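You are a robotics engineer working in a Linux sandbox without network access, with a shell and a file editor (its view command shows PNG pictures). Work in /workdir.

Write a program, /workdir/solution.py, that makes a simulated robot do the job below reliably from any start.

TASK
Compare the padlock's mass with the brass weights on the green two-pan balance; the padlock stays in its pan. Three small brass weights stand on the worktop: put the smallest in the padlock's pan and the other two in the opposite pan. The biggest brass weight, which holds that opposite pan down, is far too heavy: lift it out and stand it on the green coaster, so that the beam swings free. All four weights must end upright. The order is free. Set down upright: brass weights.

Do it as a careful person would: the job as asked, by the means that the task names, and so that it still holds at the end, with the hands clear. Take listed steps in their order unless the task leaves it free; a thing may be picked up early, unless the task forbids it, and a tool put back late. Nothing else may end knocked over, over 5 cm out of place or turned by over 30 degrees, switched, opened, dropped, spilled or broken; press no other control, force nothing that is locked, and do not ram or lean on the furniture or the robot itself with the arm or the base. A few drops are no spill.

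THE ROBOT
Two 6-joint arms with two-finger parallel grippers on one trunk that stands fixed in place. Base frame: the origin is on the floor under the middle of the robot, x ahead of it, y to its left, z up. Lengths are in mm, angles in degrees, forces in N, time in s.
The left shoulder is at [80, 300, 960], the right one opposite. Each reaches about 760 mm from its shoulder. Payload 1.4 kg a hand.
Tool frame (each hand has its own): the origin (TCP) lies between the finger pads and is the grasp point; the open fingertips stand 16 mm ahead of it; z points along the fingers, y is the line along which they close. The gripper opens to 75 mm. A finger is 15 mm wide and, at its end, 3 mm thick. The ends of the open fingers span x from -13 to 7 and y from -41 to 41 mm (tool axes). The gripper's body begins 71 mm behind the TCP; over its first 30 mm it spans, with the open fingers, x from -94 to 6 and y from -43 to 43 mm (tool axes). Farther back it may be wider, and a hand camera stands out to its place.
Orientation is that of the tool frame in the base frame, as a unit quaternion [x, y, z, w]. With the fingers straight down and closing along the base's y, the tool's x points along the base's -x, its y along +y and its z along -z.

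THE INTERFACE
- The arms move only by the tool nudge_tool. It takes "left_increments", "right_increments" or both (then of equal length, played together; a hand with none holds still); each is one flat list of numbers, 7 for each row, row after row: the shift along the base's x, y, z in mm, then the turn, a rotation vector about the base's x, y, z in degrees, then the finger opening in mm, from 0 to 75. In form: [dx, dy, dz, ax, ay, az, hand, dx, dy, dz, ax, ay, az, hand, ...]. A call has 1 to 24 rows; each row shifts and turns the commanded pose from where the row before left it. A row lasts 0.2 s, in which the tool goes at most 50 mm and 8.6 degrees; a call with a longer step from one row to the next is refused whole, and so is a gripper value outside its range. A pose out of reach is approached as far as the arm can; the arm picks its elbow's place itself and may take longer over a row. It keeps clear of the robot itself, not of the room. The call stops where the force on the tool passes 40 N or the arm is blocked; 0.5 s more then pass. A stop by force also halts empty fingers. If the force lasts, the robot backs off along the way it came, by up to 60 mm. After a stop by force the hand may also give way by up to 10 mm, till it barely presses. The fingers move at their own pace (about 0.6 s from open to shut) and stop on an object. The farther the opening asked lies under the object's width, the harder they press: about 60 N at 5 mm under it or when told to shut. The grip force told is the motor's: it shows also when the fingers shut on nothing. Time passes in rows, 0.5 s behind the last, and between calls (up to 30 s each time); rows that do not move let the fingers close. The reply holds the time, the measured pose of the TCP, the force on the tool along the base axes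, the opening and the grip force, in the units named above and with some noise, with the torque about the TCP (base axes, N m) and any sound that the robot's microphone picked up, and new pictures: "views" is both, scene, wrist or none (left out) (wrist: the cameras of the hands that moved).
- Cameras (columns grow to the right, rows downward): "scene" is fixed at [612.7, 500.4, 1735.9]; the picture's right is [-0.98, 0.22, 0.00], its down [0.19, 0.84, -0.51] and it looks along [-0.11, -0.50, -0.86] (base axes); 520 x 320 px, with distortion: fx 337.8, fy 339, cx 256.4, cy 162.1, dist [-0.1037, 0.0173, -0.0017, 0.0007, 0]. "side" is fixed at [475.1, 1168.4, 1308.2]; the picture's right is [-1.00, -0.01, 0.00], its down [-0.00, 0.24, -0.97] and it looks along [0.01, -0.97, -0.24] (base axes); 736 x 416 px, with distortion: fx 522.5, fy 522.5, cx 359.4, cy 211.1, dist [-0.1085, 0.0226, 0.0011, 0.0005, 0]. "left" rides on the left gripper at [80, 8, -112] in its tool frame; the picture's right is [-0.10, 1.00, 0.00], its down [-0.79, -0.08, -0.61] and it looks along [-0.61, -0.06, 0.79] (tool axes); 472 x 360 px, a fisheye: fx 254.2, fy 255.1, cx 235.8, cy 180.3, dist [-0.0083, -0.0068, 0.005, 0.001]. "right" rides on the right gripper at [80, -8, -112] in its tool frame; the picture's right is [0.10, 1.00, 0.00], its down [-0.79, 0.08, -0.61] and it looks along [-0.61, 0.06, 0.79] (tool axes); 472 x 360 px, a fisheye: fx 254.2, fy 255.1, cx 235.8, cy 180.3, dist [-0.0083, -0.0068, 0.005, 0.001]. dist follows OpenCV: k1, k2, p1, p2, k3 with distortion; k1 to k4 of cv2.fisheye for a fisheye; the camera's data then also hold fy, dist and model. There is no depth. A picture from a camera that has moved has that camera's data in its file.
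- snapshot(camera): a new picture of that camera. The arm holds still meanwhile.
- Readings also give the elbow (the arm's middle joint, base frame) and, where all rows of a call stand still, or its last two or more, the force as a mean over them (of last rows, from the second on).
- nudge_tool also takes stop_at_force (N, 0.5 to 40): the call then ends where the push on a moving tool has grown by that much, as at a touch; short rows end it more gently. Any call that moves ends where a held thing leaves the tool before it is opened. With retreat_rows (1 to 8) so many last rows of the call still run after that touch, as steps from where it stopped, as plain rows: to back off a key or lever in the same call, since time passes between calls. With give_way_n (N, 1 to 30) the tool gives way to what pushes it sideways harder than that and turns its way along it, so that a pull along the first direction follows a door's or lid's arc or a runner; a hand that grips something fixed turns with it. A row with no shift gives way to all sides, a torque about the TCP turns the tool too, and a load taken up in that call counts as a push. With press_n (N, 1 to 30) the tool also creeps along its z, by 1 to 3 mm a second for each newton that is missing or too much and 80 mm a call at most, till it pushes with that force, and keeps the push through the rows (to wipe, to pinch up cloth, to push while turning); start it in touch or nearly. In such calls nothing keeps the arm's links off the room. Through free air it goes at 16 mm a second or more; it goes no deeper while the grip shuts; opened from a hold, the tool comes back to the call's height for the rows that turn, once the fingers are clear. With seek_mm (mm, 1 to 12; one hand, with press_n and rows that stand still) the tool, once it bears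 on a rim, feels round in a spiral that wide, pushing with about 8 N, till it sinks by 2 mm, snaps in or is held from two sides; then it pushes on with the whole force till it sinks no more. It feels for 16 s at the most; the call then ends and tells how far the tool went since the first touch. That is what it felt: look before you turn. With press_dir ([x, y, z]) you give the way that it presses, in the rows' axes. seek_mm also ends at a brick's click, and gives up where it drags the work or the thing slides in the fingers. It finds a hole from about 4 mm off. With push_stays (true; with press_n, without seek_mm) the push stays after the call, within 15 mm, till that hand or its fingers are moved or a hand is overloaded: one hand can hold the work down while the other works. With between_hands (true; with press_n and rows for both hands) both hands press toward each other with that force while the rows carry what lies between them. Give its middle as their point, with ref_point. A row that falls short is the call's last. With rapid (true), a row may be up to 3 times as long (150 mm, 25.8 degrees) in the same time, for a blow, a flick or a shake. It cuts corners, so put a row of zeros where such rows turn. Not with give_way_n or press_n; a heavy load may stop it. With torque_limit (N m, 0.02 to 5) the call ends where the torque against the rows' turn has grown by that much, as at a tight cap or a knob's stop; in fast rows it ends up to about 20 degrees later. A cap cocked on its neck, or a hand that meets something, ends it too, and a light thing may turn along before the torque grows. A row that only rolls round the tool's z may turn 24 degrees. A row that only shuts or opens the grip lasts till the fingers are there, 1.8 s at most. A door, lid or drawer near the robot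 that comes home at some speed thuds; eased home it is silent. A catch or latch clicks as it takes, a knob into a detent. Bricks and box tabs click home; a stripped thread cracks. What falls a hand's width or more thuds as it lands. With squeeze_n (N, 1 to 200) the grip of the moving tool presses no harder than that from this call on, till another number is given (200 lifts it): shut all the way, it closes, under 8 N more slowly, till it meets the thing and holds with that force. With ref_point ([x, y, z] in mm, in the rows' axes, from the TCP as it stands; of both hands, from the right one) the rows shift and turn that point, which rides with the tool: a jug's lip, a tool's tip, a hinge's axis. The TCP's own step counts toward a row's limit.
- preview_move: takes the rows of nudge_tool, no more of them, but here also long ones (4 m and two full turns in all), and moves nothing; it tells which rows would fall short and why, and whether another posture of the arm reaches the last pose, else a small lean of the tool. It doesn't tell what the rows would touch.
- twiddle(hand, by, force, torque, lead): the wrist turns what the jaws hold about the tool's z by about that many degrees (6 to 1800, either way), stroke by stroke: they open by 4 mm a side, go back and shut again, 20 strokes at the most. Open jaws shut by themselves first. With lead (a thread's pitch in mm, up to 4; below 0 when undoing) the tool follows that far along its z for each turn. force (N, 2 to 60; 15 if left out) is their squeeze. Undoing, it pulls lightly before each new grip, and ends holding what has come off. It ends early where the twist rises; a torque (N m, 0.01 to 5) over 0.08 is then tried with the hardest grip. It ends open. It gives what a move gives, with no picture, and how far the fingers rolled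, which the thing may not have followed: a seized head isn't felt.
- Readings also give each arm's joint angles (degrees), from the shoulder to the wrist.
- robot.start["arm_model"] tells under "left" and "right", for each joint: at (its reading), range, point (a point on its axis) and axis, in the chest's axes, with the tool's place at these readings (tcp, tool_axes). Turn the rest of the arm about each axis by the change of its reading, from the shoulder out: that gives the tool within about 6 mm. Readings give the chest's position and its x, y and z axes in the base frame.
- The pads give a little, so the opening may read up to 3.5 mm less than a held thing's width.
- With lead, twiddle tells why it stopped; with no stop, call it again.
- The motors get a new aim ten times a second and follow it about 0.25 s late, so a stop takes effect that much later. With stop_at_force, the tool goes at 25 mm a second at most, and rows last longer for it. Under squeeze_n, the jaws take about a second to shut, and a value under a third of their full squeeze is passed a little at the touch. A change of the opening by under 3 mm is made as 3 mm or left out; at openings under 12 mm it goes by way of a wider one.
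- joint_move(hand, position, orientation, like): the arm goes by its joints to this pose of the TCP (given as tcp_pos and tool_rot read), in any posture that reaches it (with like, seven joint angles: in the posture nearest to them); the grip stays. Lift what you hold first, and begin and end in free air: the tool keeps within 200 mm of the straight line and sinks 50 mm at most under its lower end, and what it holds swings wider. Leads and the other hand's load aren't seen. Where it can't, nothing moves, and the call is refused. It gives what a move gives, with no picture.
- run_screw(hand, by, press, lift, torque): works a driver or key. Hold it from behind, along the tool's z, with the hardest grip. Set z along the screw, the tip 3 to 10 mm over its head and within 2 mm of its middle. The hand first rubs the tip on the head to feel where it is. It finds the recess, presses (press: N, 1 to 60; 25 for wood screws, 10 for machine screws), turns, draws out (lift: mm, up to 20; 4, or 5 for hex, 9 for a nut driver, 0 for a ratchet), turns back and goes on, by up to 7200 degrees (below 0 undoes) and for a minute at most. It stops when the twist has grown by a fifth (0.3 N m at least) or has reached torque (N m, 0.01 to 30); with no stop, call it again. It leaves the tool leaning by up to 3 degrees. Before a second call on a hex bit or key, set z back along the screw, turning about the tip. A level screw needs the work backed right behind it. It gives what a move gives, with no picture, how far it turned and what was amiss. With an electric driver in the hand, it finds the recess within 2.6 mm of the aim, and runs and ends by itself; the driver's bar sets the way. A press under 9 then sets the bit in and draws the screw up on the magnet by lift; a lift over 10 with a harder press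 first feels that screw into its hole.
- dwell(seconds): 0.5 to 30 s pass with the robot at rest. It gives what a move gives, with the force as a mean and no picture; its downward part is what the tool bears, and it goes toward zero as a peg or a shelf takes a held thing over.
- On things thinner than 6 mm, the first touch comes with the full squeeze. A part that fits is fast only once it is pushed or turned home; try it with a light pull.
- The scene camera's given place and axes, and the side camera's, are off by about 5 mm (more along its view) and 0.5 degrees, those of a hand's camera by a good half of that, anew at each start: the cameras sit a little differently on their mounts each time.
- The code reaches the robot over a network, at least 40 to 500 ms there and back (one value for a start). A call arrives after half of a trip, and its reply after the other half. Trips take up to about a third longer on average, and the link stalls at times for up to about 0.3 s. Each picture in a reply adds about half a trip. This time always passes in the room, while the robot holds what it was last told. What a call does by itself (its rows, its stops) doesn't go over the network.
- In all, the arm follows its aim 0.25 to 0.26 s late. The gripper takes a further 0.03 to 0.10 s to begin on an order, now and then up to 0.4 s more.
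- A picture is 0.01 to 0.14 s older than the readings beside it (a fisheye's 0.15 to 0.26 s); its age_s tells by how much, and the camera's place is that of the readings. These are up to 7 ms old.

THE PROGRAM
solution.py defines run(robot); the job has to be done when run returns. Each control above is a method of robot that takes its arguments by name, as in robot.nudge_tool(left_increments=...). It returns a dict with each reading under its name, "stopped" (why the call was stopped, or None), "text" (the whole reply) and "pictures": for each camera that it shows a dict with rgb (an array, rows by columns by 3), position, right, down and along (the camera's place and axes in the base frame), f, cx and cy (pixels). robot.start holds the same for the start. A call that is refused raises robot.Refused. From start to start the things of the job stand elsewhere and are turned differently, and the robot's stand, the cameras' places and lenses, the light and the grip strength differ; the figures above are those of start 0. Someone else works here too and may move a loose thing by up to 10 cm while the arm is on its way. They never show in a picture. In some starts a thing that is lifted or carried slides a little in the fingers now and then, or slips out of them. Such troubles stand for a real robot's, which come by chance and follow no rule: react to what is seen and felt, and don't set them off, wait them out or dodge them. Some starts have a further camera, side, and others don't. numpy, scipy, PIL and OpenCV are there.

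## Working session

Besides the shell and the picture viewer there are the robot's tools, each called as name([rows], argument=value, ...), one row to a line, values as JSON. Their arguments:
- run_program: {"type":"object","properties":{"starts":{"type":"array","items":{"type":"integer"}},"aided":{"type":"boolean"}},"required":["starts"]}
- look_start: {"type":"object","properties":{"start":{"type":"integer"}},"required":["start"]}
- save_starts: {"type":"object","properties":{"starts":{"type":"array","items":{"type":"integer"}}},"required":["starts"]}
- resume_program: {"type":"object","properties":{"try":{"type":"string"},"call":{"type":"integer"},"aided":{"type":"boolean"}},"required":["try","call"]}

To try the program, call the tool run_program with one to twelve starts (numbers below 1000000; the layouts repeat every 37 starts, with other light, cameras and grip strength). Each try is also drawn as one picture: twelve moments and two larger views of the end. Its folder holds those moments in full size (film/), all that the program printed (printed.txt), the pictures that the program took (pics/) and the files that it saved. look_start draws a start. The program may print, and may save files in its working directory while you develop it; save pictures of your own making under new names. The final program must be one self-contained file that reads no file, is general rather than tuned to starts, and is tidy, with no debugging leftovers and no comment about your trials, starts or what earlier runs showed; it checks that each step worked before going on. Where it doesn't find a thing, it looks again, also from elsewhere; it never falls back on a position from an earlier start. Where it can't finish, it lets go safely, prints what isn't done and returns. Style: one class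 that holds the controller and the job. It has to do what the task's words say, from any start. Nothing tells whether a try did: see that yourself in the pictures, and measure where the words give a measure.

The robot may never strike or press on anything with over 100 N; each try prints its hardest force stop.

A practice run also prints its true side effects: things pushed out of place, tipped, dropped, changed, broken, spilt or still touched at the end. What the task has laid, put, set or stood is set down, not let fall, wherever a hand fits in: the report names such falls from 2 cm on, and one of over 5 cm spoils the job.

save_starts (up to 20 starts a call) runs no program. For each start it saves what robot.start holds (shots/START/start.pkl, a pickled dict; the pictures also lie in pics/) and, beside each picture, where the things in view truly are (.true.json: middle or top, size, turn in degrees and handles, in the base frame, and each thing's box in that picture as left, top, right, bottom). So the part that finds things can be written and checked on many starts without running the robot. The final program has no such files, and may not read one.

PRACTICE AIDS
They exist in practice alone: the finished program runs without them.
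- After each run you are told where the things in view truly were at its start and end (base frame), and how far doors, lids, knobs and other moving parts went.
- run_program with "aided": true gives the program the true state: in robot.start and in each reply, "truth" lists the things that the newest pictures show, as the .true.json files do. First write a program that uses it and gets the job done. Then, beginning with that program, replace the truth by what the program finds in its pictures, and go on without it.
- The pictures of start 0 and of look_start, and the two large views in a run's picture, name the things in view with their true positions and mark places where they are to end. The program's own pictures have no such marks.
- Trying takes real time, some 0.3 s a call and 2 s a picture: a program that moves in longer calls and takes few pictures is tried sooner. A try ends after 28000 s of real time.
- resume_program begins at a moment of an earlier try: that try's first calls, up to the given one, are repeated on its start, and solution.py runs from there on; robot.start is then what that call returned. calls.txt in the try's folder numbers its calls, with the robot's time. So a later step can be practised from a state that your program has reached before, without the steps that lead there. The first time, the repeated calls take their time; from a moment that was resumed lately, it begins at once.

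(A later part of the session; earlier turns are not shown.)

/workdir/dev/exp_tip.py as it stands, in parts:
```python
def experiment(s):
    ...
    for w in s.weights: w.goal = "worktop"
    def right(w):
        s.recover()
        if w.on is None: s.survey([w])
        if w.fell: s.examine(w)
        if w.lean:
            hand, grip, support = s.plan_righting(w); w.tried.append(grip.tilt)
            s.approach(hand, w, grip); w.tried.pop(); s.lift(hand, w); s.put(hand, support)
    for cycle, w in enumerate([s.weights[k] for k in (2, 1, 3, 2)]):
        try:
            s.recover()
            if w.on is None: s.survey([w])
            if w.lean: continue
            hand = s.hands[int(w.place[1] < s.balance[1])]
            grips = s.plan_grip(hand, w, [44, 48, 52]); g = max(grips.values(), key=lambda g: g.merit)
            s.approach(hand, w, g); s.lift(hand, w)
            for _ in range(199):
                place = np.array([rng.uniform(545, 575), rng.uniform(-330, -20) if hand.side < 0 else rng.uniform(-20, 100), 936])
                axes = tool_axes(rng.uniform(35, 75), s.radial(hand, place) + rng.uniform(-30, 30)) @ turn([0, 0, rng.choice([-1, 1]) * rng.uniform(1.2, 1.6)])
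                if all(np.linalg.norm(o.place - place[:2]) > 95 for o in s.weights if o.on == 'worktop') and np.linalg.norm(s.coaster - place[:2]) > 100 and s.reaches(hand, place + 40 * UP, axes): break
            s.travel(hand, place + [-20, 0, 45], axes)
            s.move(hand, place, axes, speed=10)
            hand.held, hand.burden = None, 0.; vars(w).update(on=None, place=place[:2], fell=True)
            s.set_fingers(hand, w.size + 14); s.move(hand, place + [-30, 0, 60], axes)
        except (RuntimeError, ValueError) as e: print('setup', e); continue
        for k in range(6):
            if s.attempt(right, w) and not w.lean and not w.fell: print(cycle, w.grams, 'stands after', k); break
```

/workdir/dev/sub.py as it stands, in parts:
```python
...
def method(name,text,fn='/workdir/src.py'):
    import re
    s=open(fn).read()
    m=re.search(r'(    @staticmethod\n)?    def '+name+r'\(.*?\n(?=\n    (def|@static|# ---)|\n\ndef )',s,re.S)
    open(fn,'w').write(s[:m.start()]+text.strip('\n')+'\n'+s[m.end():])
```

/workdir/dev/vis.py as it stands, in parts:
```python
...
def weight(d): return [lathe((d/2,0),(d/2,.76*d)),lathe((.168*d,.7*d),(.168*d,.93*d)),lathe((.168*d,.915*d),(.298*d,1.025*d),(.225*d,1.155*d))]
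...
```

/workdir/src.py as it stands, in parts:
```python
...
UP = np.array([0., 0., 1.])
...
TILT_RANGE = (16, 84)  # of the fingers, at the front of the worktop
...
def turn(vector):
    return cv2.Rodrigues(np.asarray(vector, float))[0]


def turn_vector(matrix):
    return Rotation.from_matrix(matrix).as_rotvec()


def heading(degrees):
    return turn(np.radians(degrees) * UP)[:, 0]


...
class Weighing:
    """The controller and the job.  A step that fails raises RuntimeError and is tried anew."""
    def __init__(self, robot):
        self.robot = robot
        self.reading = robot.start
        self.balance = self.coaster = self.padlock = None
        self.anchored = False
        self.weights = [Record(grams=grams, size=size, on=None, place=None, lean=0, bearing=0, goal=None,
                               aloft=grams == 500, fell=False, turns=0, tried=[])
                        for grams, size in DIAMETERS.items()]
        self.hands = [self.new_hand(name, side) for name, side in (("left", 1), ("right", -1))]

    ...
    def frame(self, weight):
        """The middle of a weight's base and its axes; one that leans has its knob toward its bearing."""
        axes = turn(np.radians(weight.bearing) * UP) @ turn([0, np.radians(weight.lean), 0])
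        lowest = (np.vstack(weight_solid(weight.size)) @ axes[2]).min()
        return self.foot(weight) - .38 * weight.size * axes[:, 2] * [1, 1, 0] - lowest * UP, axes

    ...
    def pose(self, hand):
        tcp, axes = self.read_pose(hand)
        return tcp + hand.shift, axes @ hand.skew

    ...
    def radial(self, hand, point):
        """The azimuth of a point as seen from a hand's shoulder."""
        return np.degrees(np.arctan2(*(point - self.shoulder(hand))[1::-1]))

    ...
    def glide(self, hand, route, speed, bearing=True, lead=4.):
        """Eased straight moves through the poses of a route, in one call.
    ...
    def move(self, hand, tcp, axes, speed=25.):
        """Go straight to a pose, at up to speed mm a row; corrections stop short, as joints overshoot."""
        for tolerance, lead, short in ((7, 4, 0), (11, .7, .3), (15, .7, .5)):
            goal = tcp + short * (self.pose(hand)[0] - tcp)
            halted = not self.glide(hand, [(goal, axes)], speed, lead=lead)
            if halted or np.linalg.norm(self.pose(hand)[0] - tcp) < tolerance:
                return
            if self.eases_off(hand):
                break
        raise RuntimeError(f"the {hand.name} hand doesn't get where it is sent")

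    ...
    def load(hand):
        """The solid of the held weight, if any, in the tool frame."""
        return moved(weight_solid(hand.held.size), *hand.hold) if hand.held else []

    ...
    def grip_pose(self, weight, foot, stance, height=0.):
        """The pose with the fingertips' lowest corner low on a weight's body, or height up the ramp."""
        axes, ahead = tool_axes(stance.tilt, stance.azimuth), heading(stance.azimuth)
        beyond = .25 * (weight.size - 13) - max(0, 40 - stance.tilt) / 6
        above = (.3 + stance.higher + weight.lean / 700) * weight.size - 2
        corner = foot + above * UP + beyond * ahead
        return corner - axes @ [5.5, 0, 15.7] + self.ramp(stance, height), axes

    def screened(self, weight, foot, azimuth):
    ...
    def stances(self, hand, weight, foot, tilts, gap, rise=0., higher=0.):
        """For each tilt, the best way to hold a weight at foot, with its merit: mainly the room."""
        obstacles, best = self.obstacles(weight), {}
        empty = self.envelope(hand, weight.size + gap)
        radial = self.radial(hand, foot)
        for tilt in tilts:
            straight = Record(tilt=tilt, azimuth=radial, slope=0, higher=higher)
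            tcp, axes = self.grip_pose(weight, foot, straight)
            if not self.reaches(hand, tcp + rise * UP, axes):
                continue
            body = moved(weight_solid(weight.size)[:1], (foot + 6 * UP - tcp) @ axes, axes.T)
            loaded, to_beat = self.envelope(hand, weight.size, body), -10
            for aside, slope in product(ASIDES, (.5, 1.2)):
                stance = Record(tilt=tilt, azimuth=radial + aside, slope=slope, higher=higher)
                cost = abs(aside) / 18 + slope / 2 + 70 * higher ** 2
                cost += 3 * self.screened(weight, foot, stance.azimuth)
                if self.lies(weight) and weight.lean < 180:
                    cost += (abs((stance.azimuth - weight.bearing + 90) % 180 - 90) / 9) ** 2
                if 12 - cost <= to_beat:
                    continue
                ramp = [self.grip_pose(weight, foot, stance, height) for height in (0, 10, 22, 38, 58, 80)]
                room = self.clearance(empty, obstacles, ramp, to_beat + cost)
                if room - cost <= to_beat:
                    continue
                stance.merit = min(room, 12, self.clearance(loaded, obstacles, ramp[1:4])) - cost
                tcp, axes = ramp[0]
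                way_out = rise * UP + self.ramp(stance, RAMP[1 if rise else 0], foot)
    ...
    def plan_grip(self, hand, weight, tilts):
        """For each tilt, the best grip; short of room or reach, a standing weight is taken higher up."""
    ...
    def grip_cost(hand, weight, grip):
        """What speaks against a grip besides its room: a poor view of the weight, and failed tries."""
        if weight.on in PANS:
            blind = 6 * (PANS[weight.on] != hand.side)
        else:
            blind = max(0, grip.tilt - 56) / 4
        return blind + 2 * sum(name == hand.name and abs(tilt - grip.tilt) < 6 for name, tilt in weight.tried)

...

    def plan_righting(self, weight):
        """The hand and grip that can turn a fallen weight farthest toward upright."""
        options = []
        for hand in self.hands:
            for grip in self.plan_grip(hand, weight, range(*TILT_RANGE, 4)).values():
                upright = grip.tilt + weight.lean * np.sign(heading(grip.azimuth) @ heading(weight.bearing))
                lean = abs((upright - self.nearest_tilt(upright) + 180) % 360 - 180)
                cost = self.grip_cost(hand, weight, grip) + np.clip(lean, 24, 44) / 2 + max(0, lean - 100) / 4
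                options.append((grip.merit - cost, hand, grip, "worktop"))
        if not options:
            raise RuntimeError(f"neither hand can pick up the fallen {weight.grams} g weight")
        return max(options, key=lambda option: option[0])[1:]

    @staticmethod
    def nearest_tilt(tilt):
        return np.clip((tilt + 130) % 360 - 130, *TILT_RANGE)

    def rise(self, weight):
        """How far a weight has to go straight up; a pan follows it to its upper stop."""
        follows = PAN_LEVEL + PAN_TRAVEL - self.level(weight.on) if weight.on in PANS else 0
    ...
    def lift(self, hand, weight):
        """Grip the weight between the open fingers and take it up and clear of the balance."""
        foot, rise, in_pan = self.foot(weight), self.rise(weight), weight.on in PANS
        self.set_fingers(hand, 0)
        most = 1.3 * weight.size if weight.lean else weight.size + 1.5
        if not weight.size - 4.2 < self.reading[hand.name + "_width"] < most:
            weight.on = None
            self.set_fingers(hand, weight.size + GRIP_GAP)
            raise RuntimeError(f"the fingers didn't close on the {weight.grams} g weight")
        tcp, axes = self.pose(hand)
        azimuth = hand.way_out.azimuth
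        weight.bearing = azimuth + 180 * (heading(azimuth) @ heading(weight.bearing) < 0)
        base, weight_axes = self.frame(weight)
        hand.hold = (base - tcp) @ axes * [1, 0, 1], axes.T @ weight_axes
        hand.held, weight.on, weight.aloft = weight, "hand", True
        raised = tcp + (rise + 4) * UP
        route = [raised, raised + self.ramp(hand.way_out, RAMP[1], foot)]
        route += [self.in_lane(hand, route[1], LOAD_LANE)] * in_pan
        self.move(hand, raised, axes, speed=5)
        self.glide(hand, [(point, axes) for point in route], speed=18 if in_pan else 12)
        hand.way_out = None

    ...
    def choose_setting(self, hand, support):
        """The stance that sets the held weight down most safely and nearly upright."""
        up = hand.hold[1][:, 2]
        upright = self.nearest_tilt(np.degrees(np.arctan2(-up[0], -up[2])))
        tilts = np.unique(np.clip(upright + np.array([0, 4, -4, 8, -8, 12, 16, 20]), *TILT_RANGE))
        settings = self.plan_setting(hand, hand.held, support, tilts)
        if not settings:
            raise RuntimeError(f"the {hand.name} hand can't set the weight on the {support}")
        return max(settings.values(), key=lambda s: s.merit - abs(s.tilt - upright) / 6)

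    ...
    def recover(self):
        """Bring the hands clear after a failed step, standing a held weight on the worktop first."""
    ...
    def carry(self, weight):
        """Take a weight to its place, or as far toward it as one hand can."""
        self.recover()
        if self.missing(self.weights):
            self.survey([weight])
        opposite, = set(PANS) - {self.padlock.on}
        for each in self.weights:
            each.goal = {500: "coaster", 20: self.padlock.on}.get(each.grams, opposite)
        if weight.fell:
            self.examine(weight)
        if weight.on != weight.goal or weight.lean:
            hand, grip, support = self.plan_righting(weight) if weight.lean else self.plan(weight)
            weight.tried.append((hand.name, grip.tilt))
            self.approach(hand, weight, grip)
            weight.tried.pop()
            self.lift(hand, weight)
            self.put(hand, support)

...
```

```bash
cd /workdir && python3 - <<'E'
import sys;sys.path.insert(0,'dev');from sub import *
sub('aloft=grams == 500, fell=False, turns=0, tried=[])','aloft=grams == 500, fell=False, endwise=False, turns=0, tried=[])',
'''        corner = foot + above * UP + beyond * ahead
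''','''        corner = foot + above * UP + beyond * ahead
        corner += .2 * weight.size * weight.endwise * heading(weight.bearing)
''',
'''        radial = self.radial(hand, foot)
        for tilt in tilts:''','''        radial = self.radial(hand, foot)
        best_aside = 60 * (weight.endwise and weight.on == "hand")  # so that it lies ready for the next grip
        for tilt in tilts:''',
'cost = abs(aside) / 18 + slope / 2','cost = abs(abs(aside) - best_aside) / 18 + slope / 2',
'''                    cost += (abs((stance.azimuth - weight.bearing + 90) % 180 - 90) / 9) ** 2
''','''                    askew = stance.azimuth - weight.bearing + 90 * weight.endwise
                    cost += (((askew + 90) % 180 - 90) / 9) ** 2
''',
'''        azimuth = hand.way_out.azimuth
        weight.bearing = azimuth + 180 * (heading(azimuth) @ heading(weight.bearing) < 0)
        base, weight_axes = self.frame(weight)
        hand.hold = (base - tcp) @ axes * [1, 0, 1], axes.T @ weight_axes
''','''        azimuth = hand.way_out.azimuth + 90 * weight.endwise
        weight.bearing = azimuth + 180 * (heading(azimuth) @ heading(weight.bearing) < 0)
        base, weight_axes = self.frame(weight)
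        base, weight_axes = (base - tcp) @ axes, axes.T @ weight_axes
        base[1] = -.58 * weight.size * weight_axes[1, 2] * weight.endwise  # the fingers centre it
        hand.hold = base, weight_axes
''',
'''        upright = self.nearest_tilt(np.degrees(np.arctan2(-up[0], -up[2])))
''','''        upright = 44 if hand.held.endwise else self.nearest_tilt(np.degrees(np.arctan2(-up[0], -up[2])))
''',
'''        if weight.on != weight.goal or weight.lean:
            hand, grip''','''        if weight.on != weight.goal or weight.lean:
            weight.endwise = False
            hand, grip''')
method('plan_righting','''
    def plan_righting(self, weight):
        """The hand and grip that can turn a fallen weight farthest toward upright.

        One that can hardly be gripped along its length is taken by its ends and laid down anew.
        """
        options = []
        for endwise, hand in product([False] + [True] * (weight.lean < 180), self.hands):
            weight.endwise = endwise
            for grip in self.plan_grip(hand, weight, range(*TILT_RANGE, 4)).values():
                upright = grip.tilt + weight.lean * np.sign(heading(grip.azimuth) @ heading(weight.bearing))
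                lean = abs((upright - self.nearest_tilt(upright) + 180) % 360 - 180)
                cost = 36 if endwise else np.clip(lean, 24, 44) / 2 + max(0, lean - 100) / 4
                options.append((grip.merit - cost - self.grip_cost(hand, weight, grip), endwise, hand, grip))
        if not options:
            raise RuntimeError(f"neither hand can pick up the fallen {weight.grams} g weight")
        _, weight.endwise, hand, grip = max(options, key=lambda option: option[0])
        return hand, grip, "worktop"
''')
E
awk 'length>110' src.py; cat > dev/q21.py <<'E'
import sys,pickle,time;sys.path.insert(0,'/workdir');from src import *
from multiprocessing import Pool
vs=pickle.load(open('/workdir/dev/s431.pkl','rb'))
j=Weighing.__new__(Weighing);vars(j).update(vs)
for w in j.weights: w.endwise=False
w=j.weights[3]
def f(a):
    w.place=np.array(a[:2]);w.bearing=a[2];w.lean=90;t=time.process_time()
    try: h,g,_=j.plan_righting(w);return a,f"{'E' if w.endwise else 'L'}{h.name[0]}{g.tilt}/{g.merit:.0f}",time.process_time()-t
    except RuntimeError: return a,'--',time.process_time()-t
if __name__=='__main__':
    P=[(640,-193),(600,-193),(550,-193),(600,-100),(550,-100),(600,0),(550,0),(600,100),(690,-220),(620,-280)]
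    B=list(range(0,360,30))
    R=Pool(4).map(f,[(*p,b) for p in P for b in B])
    for k,p in enumerate(P): print(p,' '.join(r[1] for r in R[k*12:k*12+12]))
    print(max(r[2] for r in R))
E
nproc; OMP_NUM_THREADS=1 timeout 560 python3 dev/q21.py
```

```text
2
(640, -193) Lr56/4 Lr52/5 Lr52/9 Lr52/-4 Er52/4 Lr56/-2 Lr56/4 Lr52/5 Lr52/9 Lr52/-4 Er52/6 Lr56/-2
(600, -193) Lr48/11 Lr44/11 Lr44/9 Lr44/-3 Lr48/6 Lr36/10 Lr48/11 Lr44/11 Lr44/9 Lr44/-3 Lr48/6 Lr32/9
(550, -193) Lr20/10 Lr20/8 Lr28/9 Lr40/3 Ll56/9 Ll80/11 Lr80/11 Lr80/11 Lr32/9 Lr40/3 Ll56/9 Lr20/9
(600, -100) Lr56/9 Lr56/3 Lr56/-4 Er56/10 Ll56/-1 Ll56/4 Lr56/9 Lr56/3 Lr56/-4 Er56/9 Ll56/-1 Ll56/4
(550, -100) Lr36/10 Lr40/11 Lr32/9 Lr48/7 Ll48/10 Ll80/11 Lr80/10 Lr80/11 Lr32/9 Lr48/7 Ll48/10 Ll44/11
(600, 0) Ll44/10 Lr44/12 Lr48/10 El44/10 Ll44/9 Ll40/12 Ll44/10 Lr44/12 Lr48/10 El44/10 Ll44/9 Ll40/12
(550, 0) Ll36/10 Lr36/12 Lr36/10 Lr52/8 Ll36/10 Ll80/12 Ll80/10 Lr80/12 Lr36/10 Lr52/8 Ll36/10 Ll32/12
(600, 100) Ll56/10 Lr56/6 Lr56/-4 El52/10 Ll56/-1 Ll52/7 Ll56/10 Lr56/6 Lr56/-4 El56/10 Ll56/-1 Ll52/7
(690, -220) Lr52/11 Lr52/10 Lr56/1 Er52/9 Er52/9 Lr52/-2 Lr52/11 Lr52/10 Lr56/1 Er48/11 Er52/10 Lr52/-2
(620, -280) Lr32/12 Lr32/10 Lr44/8 Er32/12 Lr52/8 Lr32/10 Lr32/12 Lr32/10 Lr44/8 Er32/12 Lr52/8 Lr32/10
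1.3643780490000026
```

```bash
cd /workdir && python3 - <<'E'
s=open('dev/exp_tip.py').read()
s=s.replace('''            hand, grip, support = s.plan_righting(w); w.tried.append(grip.tilt)
''','''            w.endwise = False
            if force[0] and w.lean < 180:
                pg = s.plan_grip; s.plan_grip = lambda h, x, t: pg(h, x, t) if x.endwise else {}
                try: hand, grip, support = s.plan_righting(w)
                finally: del s.plan_grip; force[0] = False
            else: hand, grip, support = s.plan_righting(w)
            print('  ', w.grams, 'lean', w.lean, 'bearing', w.bearing, 'endwise' if w.endwise else 'lengthwise', hand.name, grip.tilt, round(grip.azimuth))
            w.tried.append((hand.name, grip.tilt))
''').replace("    def right(w):","    force = [True]\n    def right(w):")
s=s.replace("            if w.lean: continue\n","            if w.lean: continue\n            w.endwise = False; force[0] = True\n")
s=s.replace("(2, 1, 3, 2)","(3, 2, 1, 3)").replace("rng.uniform(545, 575)","rng.uniform(555, 595)")
open('dev/exp_end.py','w').write(s)
E
cat src.py dev/hook.py dev/exp_end.py > solution.py && python -m py_compile solution.py && echo ok
```

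```text
ok
```

run_program(starts=[432,436], aided=true)

```text
start 432: the program ran to its end; ended at 435 s after 201 calls; force stops 0; side effects: weight tipped; picture: runs/045_start432/film.png
truly, at the start (base frame, mm): 20 g brass weight middle [529.0, 47.0, 909.0], turned -77.0 degrees; left balance pan top [680.0, 99.0, 1012.0], turned -90.0 degrees; 100 g brass weight middle [520.0, -149.0, 915.0], turned 100.0 degrees; right balance pan top [680.0, -99.0, 980.0], turned -90.0 degrees; 50 g brass weight middle [527.0, -95.0, 912.0], turned -45.0 degrees; 500 g brass weight middle [700.0, -99.0, 1006.0], turned 0.0 degrees; green coaster middle [540.0, 203.0, 902.0], turned 160.0 degrees; dishwasher start button middle [508.0, -212.0, 783.0], slid to -0.0 (shut 0.0, open 2.0); dishwasher power button middle [508.0, 126.0, 783.0], slid to -0.0 (shut 0.0, open 2.0); dishwasher program dial middle [499.0, 67.0, 789.0], turned to 0.0 degrees (shut 0.0, open 240.0); black patterned coffee saucer middle [713.0, 310.0, 908.0], turned 0.0 degrees; black patterned coffee cup middle [720.0, 313.0, 931.0], turned 19.0 degrees; right balance pan middle [680.0, -99.0, 982.0], turned to -9.0 degrees (shut -12.0, open 12.0); left balance pan middle [680.0, 99.0, 1013.0], turned to -9.0 degrees (shut -12.0, open 12.0); padlock middle [695.0, 96.0, 1019.0], turned 0.0 degrees; two-pan balance middle [680.0, 0.0, 967.0], turned -90.0 degrees
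truly, at the end (base frame, mm): 20 g brass weight middle [530.0, -265.0, 909.0], turned -147.0 degrees; left balance pan top [680.0, 99.0, 1012.0], turned -90.0 degrees; 100 g brass weight middle [581.0, -152.0, 915.0], turned 27.0 degrees; right balance pan top [680.0, -99.0, 980.0], turned -90.0 degrees; 50 g brass weight middle [548.0, -123.0, 910.0], turned -108.0 degrees; 500 g brass weight middle [700.0, -99.0, 1006.0], turned 0.0 degrees; green coaster middle [540.0, 203.0, 902.0], turned 160.0 degrees; right balance pan middle [680.0, -99.0, 982.0], turned to -9.0 degrees (shut -12.0, open 12.0); dishwasher start button middle [508.0, -212.0, 783.0], slid to -0.0 (shut 0.0, open 2.0); balance beam middle [680.0, 0.0, 965.0], turned to 9.0 degrees (shut -9.0, open 9.0); two-pan balance middle [680.0, 0.0, 967.0], turned -90.0 degrees; dishwasher program dial middle [499.0, 67.0, 789.0], turned to 0.0 degrees (shut 0.0, open 240.0); left balance pan middle [680.0, 99.0, 1013.0], turned to -9.0 degrees (shut -12.0, open 12.0); padlock middle [695.0, 96.0, 1019.0], turned 0.0 degrees; dishwasher power button middle [508.0, 126.0, 783.0], slid to -0.0 (shut 0.0, open 2.0); black patterned coffee cup middle [720.0, 313.0, 931.0], turned 19.0 degrees
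truly, parts that move: dishwasher start button slides from 0 (shut) to 2 (open) mm: -0 at the start, -0 to -0 on the way, -0 at the end; dishwasher power button slides from 0 (shut) to 2 (open) mm: -0 at the start, -0 to -0 on the way, -0 at the end; dishwasher program dial turns from 0 (shut) to 240 (open) degrees: 0 at the start, 0 to 0 on the way, 0 at the end; right balance pan turns from -12 (shut) to 12 (open) degrees: -9 at the start, -9 to -9 on the way, -9 at the end; left balance pan turns from -12 (shut) to 12 (open) degrees: -9 at the start, -9 to -9 on the way, -9 at the end; balance beam turns from -9 (shut) to 9 (open) degrees: 9 at the start, 9 to 9 on the way, 9 at the end; coffee machine button slides from 0 (shut) to 3 (open) mm: -0 at the start, -0 to -0 on the way, -0 at the end
setup the 50 g weight slipped out
Trouble: it isn't clear how the 100 g weight has landed.
1 100 stands after 1
   20 lean 90 bearing 120 endwise right 24 31
   20 lean 90 bearing 40 lengthwise right 16 45
2 20 stands after 2
setup the 50 g weight is not where it was

start 436: the program ran to its end; ended at 570 s after 269 calls; force stops 0; side effects: weight tipped; weight on the floor; weight was dropped, not set down; picture: runs/045_start436/film.png
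truly, at the start (base frame, mm): 20 g brass weight middle [564.0, -119.0, 909.0], turned 17.0 degrees; left balance pan top [680.0, 49.0, 1012.0], turned -90.0 degrees; 100 g brass weight middle [524.0, -255.0, 915.0], turned -48.0 degrees; right balance pan top [680.0, -149.0, 980.0], turned -90.0 degrees; 50 g brass weight middle [521.0, -188.0, 912.0], turned -3.0 degrees; 500 g brass weight middle [700.0, -149.0, 1006.0], turned 0.0 degrees; green coaster middle [563.0, 206.0, 902.0], turned -19.0 degrees; dishwasher start button middle [508.0, -262.0, 783.0], slid to -0.0 (shut 0.0, open 2.0); dishwasher power button middle [508.0, 76.0, 783.0], slid to -0.0 (shut 0.0, open 2.0); black patterned coffee saucer middle [713.0, 260.0, 908.0], turned 0.0 degrees; dishwasher program dial middle [499.0, 17.0, 789.0], turned to 0.0 degrees (shut 0.0, open 240.0); black patterned coffee cup middle [720.0, 263.0, 931.0], turned 19.0 degrees; right balance pan middle [680.0, -149.0, 982.0], turned to -9.0 degrees (shut -12.0, open 12.0); two-pan balance middle [680.0, -50.0, 967.0], turned -90.0 degrees; balance beam middle [680.0, -50.0, 965.0], turned to 9.0 degrees (shut -9.0, open 9.0); corner drawer middle [717.0, 492.0, 765.0], slid to 0.0 (shut 0.0, open 379.0)
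truly, at the end (base frame, mm): 20 g brass weight middle [558.0, -219.0, 909.0], turned 21.0 degrees; left balance pan top [680.0, 49.0, 1012.0], turned -90.0 degrees; 100 g brass weight middle [613.0, -266.0, 915.0], turned -59.0 degrees; right balance pan top [680.0, -149.0, 980.0], turned -90.0 degrees; 50 g brass weight middle [-447.0, 23.0, 10.0], turned -130.0 degrees; 500 g brass weight middle [700.0, -149.0, 1006.0], turned 0.0 degrees; green coaster middle [563.0, 206.0, 902.0], turned -19.0 degrees; right balance pan middle [680.0, -149.0, 982.0], turned to -9.0 degrees (shut -12.0, open 12.0); dishwasher start button middle [508.0, -262.0, 783.0], slid to -0.0 (shut 0.0, open 2.0); balance beam middle [680.0, -50.0, 965.0], turned to 9.0 degrees (shut -9.0, open 9.0); two-pan balance middle [680.0, -50.0, 967.0], turned -90.0 degrees; black patterned coffee cup middle [720.0, 263.0, 931.0], turned 19.0 degrees; black patterned coffee saucer middle [713.0, 260.0, 908.0], turned 0.0 degrees; dishwasher power button middle [508.0, 76.0, 783.0], slid to -0.0 (shut 0.0, open 2.0); padlock middle [695.0, 46.0, 1019.0], turned 0.0 degrees; left balance pan middle [680.0, 49.0, 1013.0], turned to -9.0 degrees (shut -12.0, open 12.0)
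truly, parts that move: dishwasher start button slides from 0 (shut) to 2 (open) mm: -0 at the start, -0 to -0 on the way, -0 at the end; dishwasher power button slides from 0 (shut) to 2 (open) mm: -0 at the start, -0 to -0 on the way, -0 at the end; dishwasher program dial turns from 0 (shut) to 240 (open) degrees: 0 at the start, 0 to 0 on the way, 0 at the end; right balance pan turns from -12 (shut) to 12 (open) degrees: -9 at the start, -9 to -9 on the way, -9 at the end; balance beam turns from -9 (shut) to 9 (open) degrees: 9 at the start, 9 to 9 on the way, 9 at the end; corner drawer slides from 0 (shut) to 379 (open) mm: 0 at the start, 0 to 0 on the way, 0 at the end; left balance pan turns from -12 (shut) to 12 (open) degrees: -9 at the start, -9 to -9 on the way, -9 at the end; coffee machine button slides from 0 (shut) to 3 (open) mm: -0 at the start, -0 to -0 on the way, -0 at the end
Trouble: row 9 steps farther than a row can; nothing moved.
Trouble: row 9 steps farther than a row can; nothing moved.
Trouble: row 9 steps farther than a row can; nothing moved.
Trouble: row 9 steps farther than a row can; nothing moved.
Trouble: row 9 steps farther than a row can; nothing moved.
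Trouble: row 9 steps farther than a row can; nothing moved.
1 100 stands after 0
setup the 20 g weight is not where it was
   50 lean 90 bearing 30 endwise left 36 -61
Trouble: the 50 g weight slipped out.
Trouble: not found: 50 g weight.
Trouble: not found: 50 g weight.
Trouble: not found: 50 g weight.
Trouble: not found: 50 g weight.
Trouble: not found: 50 g weight.
```

```bash
cd /workdir && cp dev/final_v10.py solution.py; L=runs/045_start436/log.txt; n=$(grep -n "row 9" $L | head -1 | cut -d: -f1); sed -n "$((n-8)),$((n+8))p" $L | cut -c1-170 | sed 's/ T 20.*//'; echo ......; n=$(grep -n "^plan_righting 50" $L | head -1 | cut -d: -f1); sed -n "$((n-2)),$((n+42))p" $L | cut -c1-190 | sed 's/ T 20:.* 50:/ T 50:/; s/ 500:.*//' | grep -v "^ *move"
```

```text
move [568.2 -32.3 936. ]
 #26 51s glide r 10 [566.7 -30.1 936.9] w 18.9 f [-0. -0. 0.] 
#27 52s set_fingers r 2 [567.3 -30.5 936.4] w 35.0 f [-4. -0. 0.] 
move [538.2 -32.3 996. ]
 #28 54s glide r 6 [539.9 -31.7 995.3] w 35.0 f [0. -0. -2.] 
survey 50
 move [370. -350. 1050.]
  #29 54s glide r 23 [539.9 -31.7 995.3] w 35.0 f [0. -0. -2.] 
  !! move Refused('row 9 steps farther than a row can; nothing moved')
 !! survey Refused('row 9 steps farther than a row can; nothing moved')
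survey 50
 move [370. -350. 1050.]
  #30 54s glide r 23 [539.9 -31.7 995.3] w 35.0 f [0. -0. -2.] 
  !! move Refused('row 9 steps farther than a row can; nothing moved')
 !! survey Refused('row 9 steps farther than a row can; nothing moved')
survey 50
 move [370. -350. 1050.]
......
 look #98 l True 0.51/1 sh[0.5 1.2 -3.6] sk[-2.2 1.6 3.8] sw16.0
examine [0.43, 0.51] [546.7 108.4] lean90 b30
plan_righting 50 left t36 az-61 sl0.5 m9.5
approach left 50
 #99 186s set_fingers l 2 [520.2 123.8 1013.9] w 43.1 f [0. -1. 2.] 
  #100 190s glide l 20 [528.1 148.3 1003. ] w 43.1 f [-5. 0. -2.] 
 glance #101 l T 50:549,114,896,90
 look #101 l True 0.45/3 sh[1.8 -1.3 -6.6] sk[-0.  2.1 2.2] sw16.0
 track True [0.69] 50 [547.8 108.9] shz-3.5
  #102 193s glide l 7 [540.8 131.7 958.6] w 43.1 f [4. -0. 1.] 
 glance #103 l T 50:549,114,896,90
 track True [0.68] 50 [546.5 104.7] shz-3.9
  #104 196s glide l 5 [544.7 115.3 937. ] w 43.1 f [-1. 1. 1.] 
 glance #105 l T 50:549,114,896,90
 track True [0.69] 50 [546.4 103.9] shz-3.6
  #106 198s glide l 5 [548.3 110.5 926.7] w 43.1 f [-1. 0. 1.] 
 glance #107 l T 50:549,114,896,90
 track True [0.7] 50 [546.1 103.4] shz-4.0
 trim [548.1 108.6 922.9]
  #108 200s trim l 3 [547.6 108.3 921.3] w 43.1 f [0. 1. 1.] 
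  #109 201s trim l 3 [547.4 108.7 919.7] w 43.1 f [-6. 1. -2.] 
  #110 202s trim l 3 [548.5 108.8 921.8] w 43.1 f [-0. 0. 0.] 
 glance #111 l T 50:549,114,896,90
 track True [0.7] 50 [546.2 105.7] shz-4.5
 trim [548.1 110.8 922.9]
  #112 204s trim l 3 [547.7 109.3 921.5] w 43.1 f [0. 0. -1.] 
  #113 206s trim l 3 [548. 110.8 924.6] w 43.1 f [5. -2. 1.] 
  #114 207s trim l 3 [547.9 110.7 923.5] w 43.1 f [-4. 1. -1.] 
 glance #115 l T 50:549,114,896,90
 track True [0.73] 50 [547.7 105.2] shz-3.9
lift left 50
 #116 209s set_fingers l 2 [548.4 110.9 924.4] w 22.9 f [-3. 0. 0.] 
  #117 211s glide l 6 [549.2 110.9 934.9] w 22.9 f [-1. 0. -2.] 
 #118 212s glide l 8 [545. 118.9 971.5] w 0.0 f [1. 0. -2.] stopped in row 8 (left hand): the held thing left the tool; the commanded pose is now the measured one 
 !! lift RuntimeError('the 50 g weight slipped out')
 #119 215s glide l 12 [527.2 149.2 1034.2] w 0.0 f [-5. 0. -3.] 
 #120 217s glide l 3 [527.4 149. 1039.3] w 0.0 f [2. 0. 2.] 
survey 50
```

```bash
cd /workdir && python3 - <<'E'
import sys;sys.path.insert(0,'dev');from sub import *
sub('''joints overshoot."""
        for tolerance, lead, short''','''joints overshoot."""
        start, start_axes = self.pose(hand)
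        swing = turn_vector(axes @ start_axes.T)
        if np.linalg.norm(swing) > 1.7:  # too wide a turn for one call
            self.glide(hand, [((start + tcp) / 2, turn(swing / 2) @ start_axes)], speed)
        for tolerance, lead, short''')
s=open('dev/exp_end.py').read()
s=s.replace("(3, 2, 1, 3)","(3, 2, 1, 3, 2, 1, 3, 2)").replace("            if w.lean: continue\n","            if w.lean or w.fell: raise KeyError\n")
s=s.replace("        except (RuntimeError, ValueError) as e: print('setup', e); continue\n","        except KeyError: force[0] = True\n        except (RuntimeError, ValueError) as e: print('setup', e); continue\n")
s=s.replace("        try:\n            s.recover()","        if w.turns > 5: continue\n        try:\n            s.recover()").replace("for k in range(6):","for k in range(6):\n            if w.turns > 5: break")
s=s.replace("rng.uniform(555, 595)","rng.uniform(570, 600)").replace("rng.uniform(1.2, 1.6)","rng.uniform(1.45, 1.7)").replace("936])","931])").replace("> 95 for","> 70 for")
open('dev/exp_end.py','w').write(s)
E
cat src.py dev/hook.py dev/exp_end.py > solution.py && python -m py_compile solution.py && echo ok
```

```text
ok
```

run_program(starts=[425,427,434], aided=true)

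```text
start 425: the program ran to its end; ended at 1171 s after 509 calls; force stops 1, the hardest at 43 N; side effects: weight tipped; weight tipped; picture: runs/046_start425/film.png
truly, at the start (base frame, mm): 20 g brass weight middle [533.0, 42.0, 909.0], turned -71.0 degrees; left balance pan top [680.0, 99.0, 1012.0], turned -90.0 degrees; 100 g brass weight middle [562.0, -119.0, 915.0], turned 116.0 degrees; right balance pan top [680.0, -99.0, 980.0], turned -90.0 degrees; 50 g brass weight middle [546.0, -181.0, 912.0], turned -106.0 degrees; 500 g brass weight middle [700.0, -99.0, 1006.0], turned 0.0 degrees; green coaster middle [549.0, 320.0, 902.0], turned -105.0 degrees; dishwasher start button middle [508.0, -212.0, 783.0], slid to -0.0 (shut 0.0, open 2.0); dishwasher power button middle [508.0, 126.0, 783.0], slid to -0.0 (shut 0.0, open 2.0); dishwasher program dial middle [499.0, 67.0, 789.0], turned to 0.0 degrees (shut 0.0, open 240.0); black patterned coffee saucer middle [713.0, 310.0, 908.0], turned 0.0 degrees; black patterned coffee cup middle [720.0, 313.0, 931.0], turned 19.0 degrees; right balance pan middle [680.0, -99.0, 982.0], turned to -9.0 degrees (shut -12.0, open 12.0); left balance pan middle [680.0, 99.0, 1013.0], turned to -9.0 degrees (shut -12.0, open 12.0); padlock middle [695.0, 96.0, 1019.0], turned 0.0 degrees; two-pan balance middle [680.0, 0.0, 967.0], turned -90.0 degrees
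truly, at the end (base frame, mm): 20 g brass weight middle [510.0, -326.0, 907.0], turned 54.0 degrees; left balance pan top [680.0, 99.0, 1012.0], turned -90.0 degrees; 100 g brass weight middle [566.0, -218.0, 915.0], turned -93.0 degrees; right balance pan top [680.0, -99.0, 980.0], turned -90.0 degrees; 50 g brass weight middle [602.0, -20.0, 910.0], turned 20.0 degrees; 500 g brass weight middle [700.0, -99.0, 1006.0], turned 0.0 degrees; green coaster middle [549.0, 320.0, 902.0], turned -105.0 degrees; right balance pan middle [680.0, -99.0, 982.0], turned to -9.0 degrees (shut -12.0, open 12.0); dishwasher start button middle [508.0, -212.0, 783.0], slid to -0.0 (shut 0.0, open 2.0); balance beam middle [680.0, 0.0, 965.0], turned to 9.0 degrees (shut -9.0, open 9.0); two-pan balance middle [680.0, 0.0, 967.0], turned -90.0 degrees; padlock middle [695.0, 96.0, 1019.0], turned 0.0 degrees; left balance pan middle [680.0, 99.0, 1013.0], turned to -9.0 degrees (shut -12.0, open 12.0); dishwasher program dial middle [499.0, 67.0, 789.0], turned to 0.0 degrees (shut 0.0, open 240.0); black patterned coffee cup middle [720.0, 313.0, 931.0], turned 19.0 degrees; dishwasher power button middle [508.0, 126.0, 783.0], slid to -0.0 (shut 0.0, open 2.0)
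truly, parts that move: dishwasher start button slides from 0 (shut) to 2 (open) mm: -0 at the start, -0 to -0 on the way, -0 at the end; dishwasher power button slides from 0 (shut) to 2 (open) mm: -0 at the start, -0 to -0 on the way, -0 at the end; dishwasher program dial turns from 0 (shut) to 240 (open) degrees: 0 at the start, 0 to 0 on the way, 0 at the end; right balance pan turns from -12 (shut) to 12 (open) degrees: -9 at the start, -9 to -9 on the way, -9 at the end; left balance pan turns from -12 (shut) to 12 (open) degrees: -9 at the start, -9 to -9 on the way, -9 at the end; balance beam turns from -9 (shut) to 9 (open) degrees: 9 at the start, 9 to 9 on the way, 9 at the end; coffee machine button slides from 0 (shut) to 3 (open) mm: -0 at the start, -0 to -0 on the way, -0 at the end
   50 lean 90 bearing 120 endwise right 40 27
   50 lean 90 bearing 40 lengthwise right 16 44
0 50 stands after 2
   100 lean 90 bearing 110 endwise right 56 13
   100 lean 90 bearing 50 lengthwise right 24 39
1 100 stands after 2
   20 lean 90 bearing 340 endwise right 44 69
Trouble: the right hand doesn't get where it is sent.
Trouble: the right hand doesn't get where it is sent.
Trouble: the right arm was stopped in row 3 (right hand): the force on the tool passed its limit at 43 N (the readings are from after the stop); the commanded pose is now the measured one.
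Trouble: the right hand doesn't get where it is sent.
Trouble: the right hand doesn't get where it is sent.
2 20 stands after 3
   50 lean 90 bearing 140 endwise right 56 38
Trouble: the fingers didn't close on the 50 g weight.
3 50 stands after 1
4 100 stands after 0
setup the 20 g weight is not where it was
setup the 50 g weight is not where it was
   100 lean 90 bearing 270 endwise right 56 7
Trouble: the fingers don't get round the 100 g weight.
   100 lean 90 bearing 270 endwise right 48 7
   100 lean 90 bearing 220 lengthwise right 76 33
7 100 stands after 3

start 427: the program ran to its end; ended at 1791 s after 844 calls; force stops 0; side effects: weight tipped; picture: runs/046_start427/film.png
truly, at the start (base frame, mm): 20 g brass weight middle [564.0, 86.0, 909.0], turned 132.0 degrees; left balance pan top [680.0, 99.0, 1012.0], turned -90.0 degrees; 100 g brass weight middle [618.0, -214.0, 915.0], turned 64.0 degrees; right balance pan top [680.0, -99.0, 980.0], turned -90.0 degrees; 50 g brass weight middle [583.0, -65.0, 912.0], turned -105.0 degrees; 500 g brass weight middle [700.0, -99.0, 1006.0], turned 0.0 degrees; green coaster middle [574.0, 300.0, 902.0], turned 143.0 degrees; dishwasher start button middle [508.0, -212.0, 783.0], slid to -0.0 (shut 0.0, open 2.0); dishwasher power button middle [508.0, 126.0, 783.0], slid to -0.0 (shut 0.0, open 2.0); dishwasher program dial middle [499.0, 67.0, 789.0], turned to -0.0 degrees (shut 0.0, open 240.0); black patterned coffee saucer middle [713.0, 310.0, 908.0], turned 0.0 degrees; black patterned coffee cup middle [720.0, 313.0, 931.0], turned 19.0 degrees; right balance pan middle [680.0, -99.0, 982.0], turned to -9.0 degrees (shut -12.0, open 12.0); left balance pan middle [680.0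, 99.0, 1013.0], turned to -9.0 degrees (shut -12.0, open 12.0); padlock middle [695.0, 96.0, 1019.0], turned 0.0 degrees; two-pan balance middle [680.0, 0.0, 967.0], turned -90.0 degrees
truly, at the end (base frame, mm): 20 g brass weight middle [539.0, -150.0, 909.0], turned 48.0 degrees; left balance pan top [686.0, 100.0, 1012.0], turned -86.0 degrees; 100 g brass weight middle [857.0, -211.0, 913.0], turned 8.0 degrees; right balance pan top [698.0, -97.0, 980.0], turned -86.0 degrees; 50 g brass weight middle [600.0, -331.0, 912.0], turned 105.0 degrees; 500 g brass weight middle [717.0, -97.0, 1006.0], turned 3.0 degrees; green coaster middle [574.0, 300.0, 902.0], turned 143.0 degrees; dishwasher start button middle [508.0, -212.0, 783.0], slid to -0.0 (shut 0.0, open 2.0); right balance pan middle [698.0, -97.0, 982.0], turned to -9.0 degrees (shut -12.0, open 12.0); dishwasher power button middle [508.0, 126.0, 783.0], slid to -0.0 (shut 0.0, open 2.0); black patterned coffee cup middle [720.0, 313.0, 931.0], turned 19.0 degrees; balance beam middle [692.0, 1.0, 965.0], turned to 9.0 degrees (shut -9.0, open 9.0); black patterned coffee saucer middle [713.0, 310.0, 908.0], turned 0.0 degrees; two-pan balance middle [692.0, 1.0, 967.0], turned -86.0 degrees; dishwasher program dial middle [499.0, 67.0, 789.0], turned to -0.0 degrees (shut 0.0, open 240.0); left balance pan middle [686.0, 100.0, 1013.0], turned to -9.0 degrees (shut -12.0, open 12.0)
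truly, parts that move: dishwasher start button slides from 0 (shut) to 2 (open) mm: -0 at the start, -0 to -0 on the way, -0 at the end; dishwasher power button slides from 0 (shut) to 2 (open) mm: -0 at the start, -0 to -0 on the way, -0 at the end; dishwasher program dial turns from 0 (shut) to 240 (open) degrees: -0 at the start, -0 to -0 on the way, -0 at the end; right balance pan turns from -12 (shut) to 12 (open) degrees: -9 at the start, -9 to -9 on the way, -9 at the end; left balance pan turns from -12 (shut) to 12 (open) degrees: -9 at the start, -9 to -9 on the way, -9 at the end; balance beam turns from -9 (shut) to 9 (open) degrees: 9 at the start, 9 to 9 on the way, 9 at the end; coffee machine button slides from 0 (shut) to 3 (open) mm: -0 at the start, -0 to -0 on the way, -0 at the end; right balance pan turns from -12 (shut) to 12 (open) degrees: -9 at the start, -9 to -9 on the way, -9 at the end
   50 lean 90 bearing 80 endwise right 28 -2
   50 lean 90 bearing 40 lengthwise right 16 44
0 50 stands after 2
Trouble: neither hand can pick up the fallen 100 g weight.
   100 lean 90 bearing 180 lengthwise left 56 -6
Trouble: the left hand doesn't get where it is sent.
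   100 lean 90 bearing 180 lengthwise right 52 -1
Trouble: the fingers don't get round the 100 g weight.
   100 lean 90 bearing 180 lengthwise right 60 -1
   100 lean 90 bearing 190 lengthwise right 80 11
1 100 stands after 5
   20 lean 90 bearing 230 endwise left 52 -29
   20 lean 90 bearing 200 lengthwise right 80 20
2 20 stands after 2
   50 lean 90 bearing 0 endwise left 48 -63
Trouble: the 50 g weight is not where it was.
   50 lean 90 bearing 180 lengthwise left 72 6
3 50 stands after 2
   100 lean 90 bearing 310 endwise right 44 29
Trouble: the fingers don't get round the 100 g weight.
   100 lean 90 bearing 310 endwise right 56 30
   100 lean 90 bearing 210 lengthwise right 80 33
4 100 stands after 3
   20 lean 90 bearing 130 endwise right 56 36
   20 lean 90 bearing 50 lengthwise right 20 43
5 20 stands after 2
   50 lean 90 bearing 220 endwise left 56 -36
Trouble: the left hand doesn't get where it is sent.
   50 lean 90 bearing 220 lengthwise right 52 32
   50 lean 90 bearing 180 lengthwise right 80 -4
6 50 stands after 3
Trouble: not found: 100 g weight.
Trouble: not found: 100 g weight.

start 434: the program ran to its end; ended at 1261 s after 634 calls; force stops 0; side effects: weight tipped; picture: runs/046_start434/film.png
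truly, at the start (base frame, mm): 20 g brass weight middle [517.0, 73.0, 909.0], turned 141.0 degrees; left balance pan top [680.0, 49.0, 1012.0], turned -90.0 degrees; 100 g brass weight middle [639.0, -272.0, 915.0], turned -44.0 degrees; right balance pan top [680.0, -149.0, 980.0], turned -90.0 degrees; 50 g brass weight middle [547.0, -124.0, 912.0], turned 48.0 degrees; 500 g brass weight middle [700.0, -149.0, 1006.0], turned 0.0 degrees; green coaster middle [554.0, 194.0, 902.0], turned 146.0 degrees; dishwasher start button middle [508.0, -262.0, 783.0], slid to -0.0 (shut 0.0, open 2.0); dishwasher power button middle [508.0, 76.0, 783.0], slid to -0.0 (shut 0.0, open 2.0); black patterned coffee saucer middle [713.0, 260.0, 908.0], turned 0.0 degrees; dishwasher program dial middle [499.0, 17.0, 789.0], turned to -0.0 degrees (shut 0.0, open 240.0); black patterned coffee cup middle [720.0, 263.0, 931.0], turned 19.0 degrees; right balance pan middle [680.0, -149.0, 982.0], turned to -9.0 degrees (shut -12.0, open 12.0); two-pan balance middle [680.0, -50.0, 967.0], turned -90.0 degrees; balance beam middle [680.0, -50.0, 965.0], turned to 9.0 degrees (shut -9.0, open 9.0); corner drawer middle [717.0, 492.0, 765.0], slid to 0.0 (shut 0.0, open 379.0)
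truly, at the end (base frame, mm): 20 g brass weight middle [549.0, 137.0, 909.0], turned -180.0 degrees; left balance pan top [699.0, 49.0, 1012.0], turned -94.0 degrees; 100 g brass weight middle [1058.0, -355.0, 913.0], turned 173.0 degrees; right balance pan top [684.0, -148.0, 980.0], turned -94.0 degrees; 50 g brass weight middle [533.0, -134.0, 912.0], turned -30.0 degrees; 500 g brass weight middle [704.0, -150.0, 1006.0], turned -4.0 degrees; green coaster middle [576.0, 273.0, 902.0], turned 144.0 degrees; right balance pan middle [684.0, -148.0, 982.0], turned to -9.0 degrees (shut -12.0, open 12.0); balance beam middle [692.0, -49.0, 965.0], turned to 9.0 degrees (shut -9.0, open 9.0); two-pan balance middle [692.0, -49.0, 967.0], turned -94.0 degrees; dishwasher start button middle [508.0, -262.0, 783.0], slid to -0.0 (shut 0.0, open 2.0); dishwasher program dial middle [499.0, 17.0, 789.0], turned to -0.0 degrees (shut 0.0, open 240.0); padlock middle [713.0, 44.0, 1019.0], turned -4.0 degrees; left balance pan middle [699.0, 49.0, 1013.0], turned to -9.0 degrees (shut -12.0, open 12.0); dishwasher power button middle [508.0, 76.0, 783.0], slid to -0.0 (shut 0.0, open 2.0); black patterned coffee cup middle [720.0, 263.0, 931.0], turned 19.0 degrees
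truly, parts that move: dishwasher start button slides from 0 (shut) to 2 (open) mm: -0 at the start, -0 to -0 on the way, -0 at the end; dishwasher power button slides from 0 (shut) to 2 (open) mm: -0 at the start, -0 to -0 on the way, -0 at the end; dishwasher program dial turns from 0 (shut) to 240 (open) degrees: -0 at the start, -0 to -0 on the way, -0 at the end; right balance pan turns from -12 (shut) to 12 (open) degrees: -9 at the start, -9 to -9 on the way, -9 at the end; balance beam turns from -9 (shut) to 9 (open) degrees: 9 at the start, 8.3 to 9 on the way, 9 at the end; corner drawer slides from 0 (shut) to 379 (open) mm: 0 at the start, 0 to 0 on the way, 0 at the end; left balance pan turns from -12 (shut) to 12 (open) degrees: -9 at the start, -9 to -9 on the way, -9 at the end; coffee machine button slides from 0 (shut) to 3 (open) mm: -0 at the start, -0 to -0 on the way, -0 at the end
   50 lean 90 bearing 120 endwise right 56 28
Trouble: the 50 g weight slipped out.
   50 lean 90 bearing 70 lengthwise right 56 67
Trouble: the right hand doesn't get where it is sent.
   50 lean 90 bearing 70 lengthwise right 52 52
Trouble: the right hand doesn't get where it is sent.
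   50 lean 90 bearing 70 lengthwise right 48 52
Trouble: the right hand doesn't get where it is sent.
   50 lean 90 bearing 70 lengthwise right 56 68
Trouble: the fingers don't get round the 50 g weight.
   50 lean 90 bearing 70 lengthwise right 48 52
Trouble: the right hand doesn't get where it is sent.
   100 lean 90 bearing 100 endwise right 52 13
   100 lean 90 bearing 40 lengthwise right 20 41
1 100 stands after 2
   20 lean 90 bearing 90 endwise left 56 -11
   20 lean 90 bearing 40 lengthwise left 16 43
2 20 stands after 2
   50 lean 90 bearing 70 endwise left 56 -4
Trouble: the fingers don't get round the 50 g weight.
   50 lean 90 bearing 70 lengthwise right 56 68
   50 lean 90 bearing 20 lengthwise right 28 18
3 50 stands after 3
Trouble: not found: 100 g weight.
Trouble: not found: 100 g weight.
   20 lean 90 bearing 270 endwise left 56 -20
   20 lean 90 bearing 300 lengthwise left 28 -46
5 20 stands after 2
setup the 50 g weight slipped out
```

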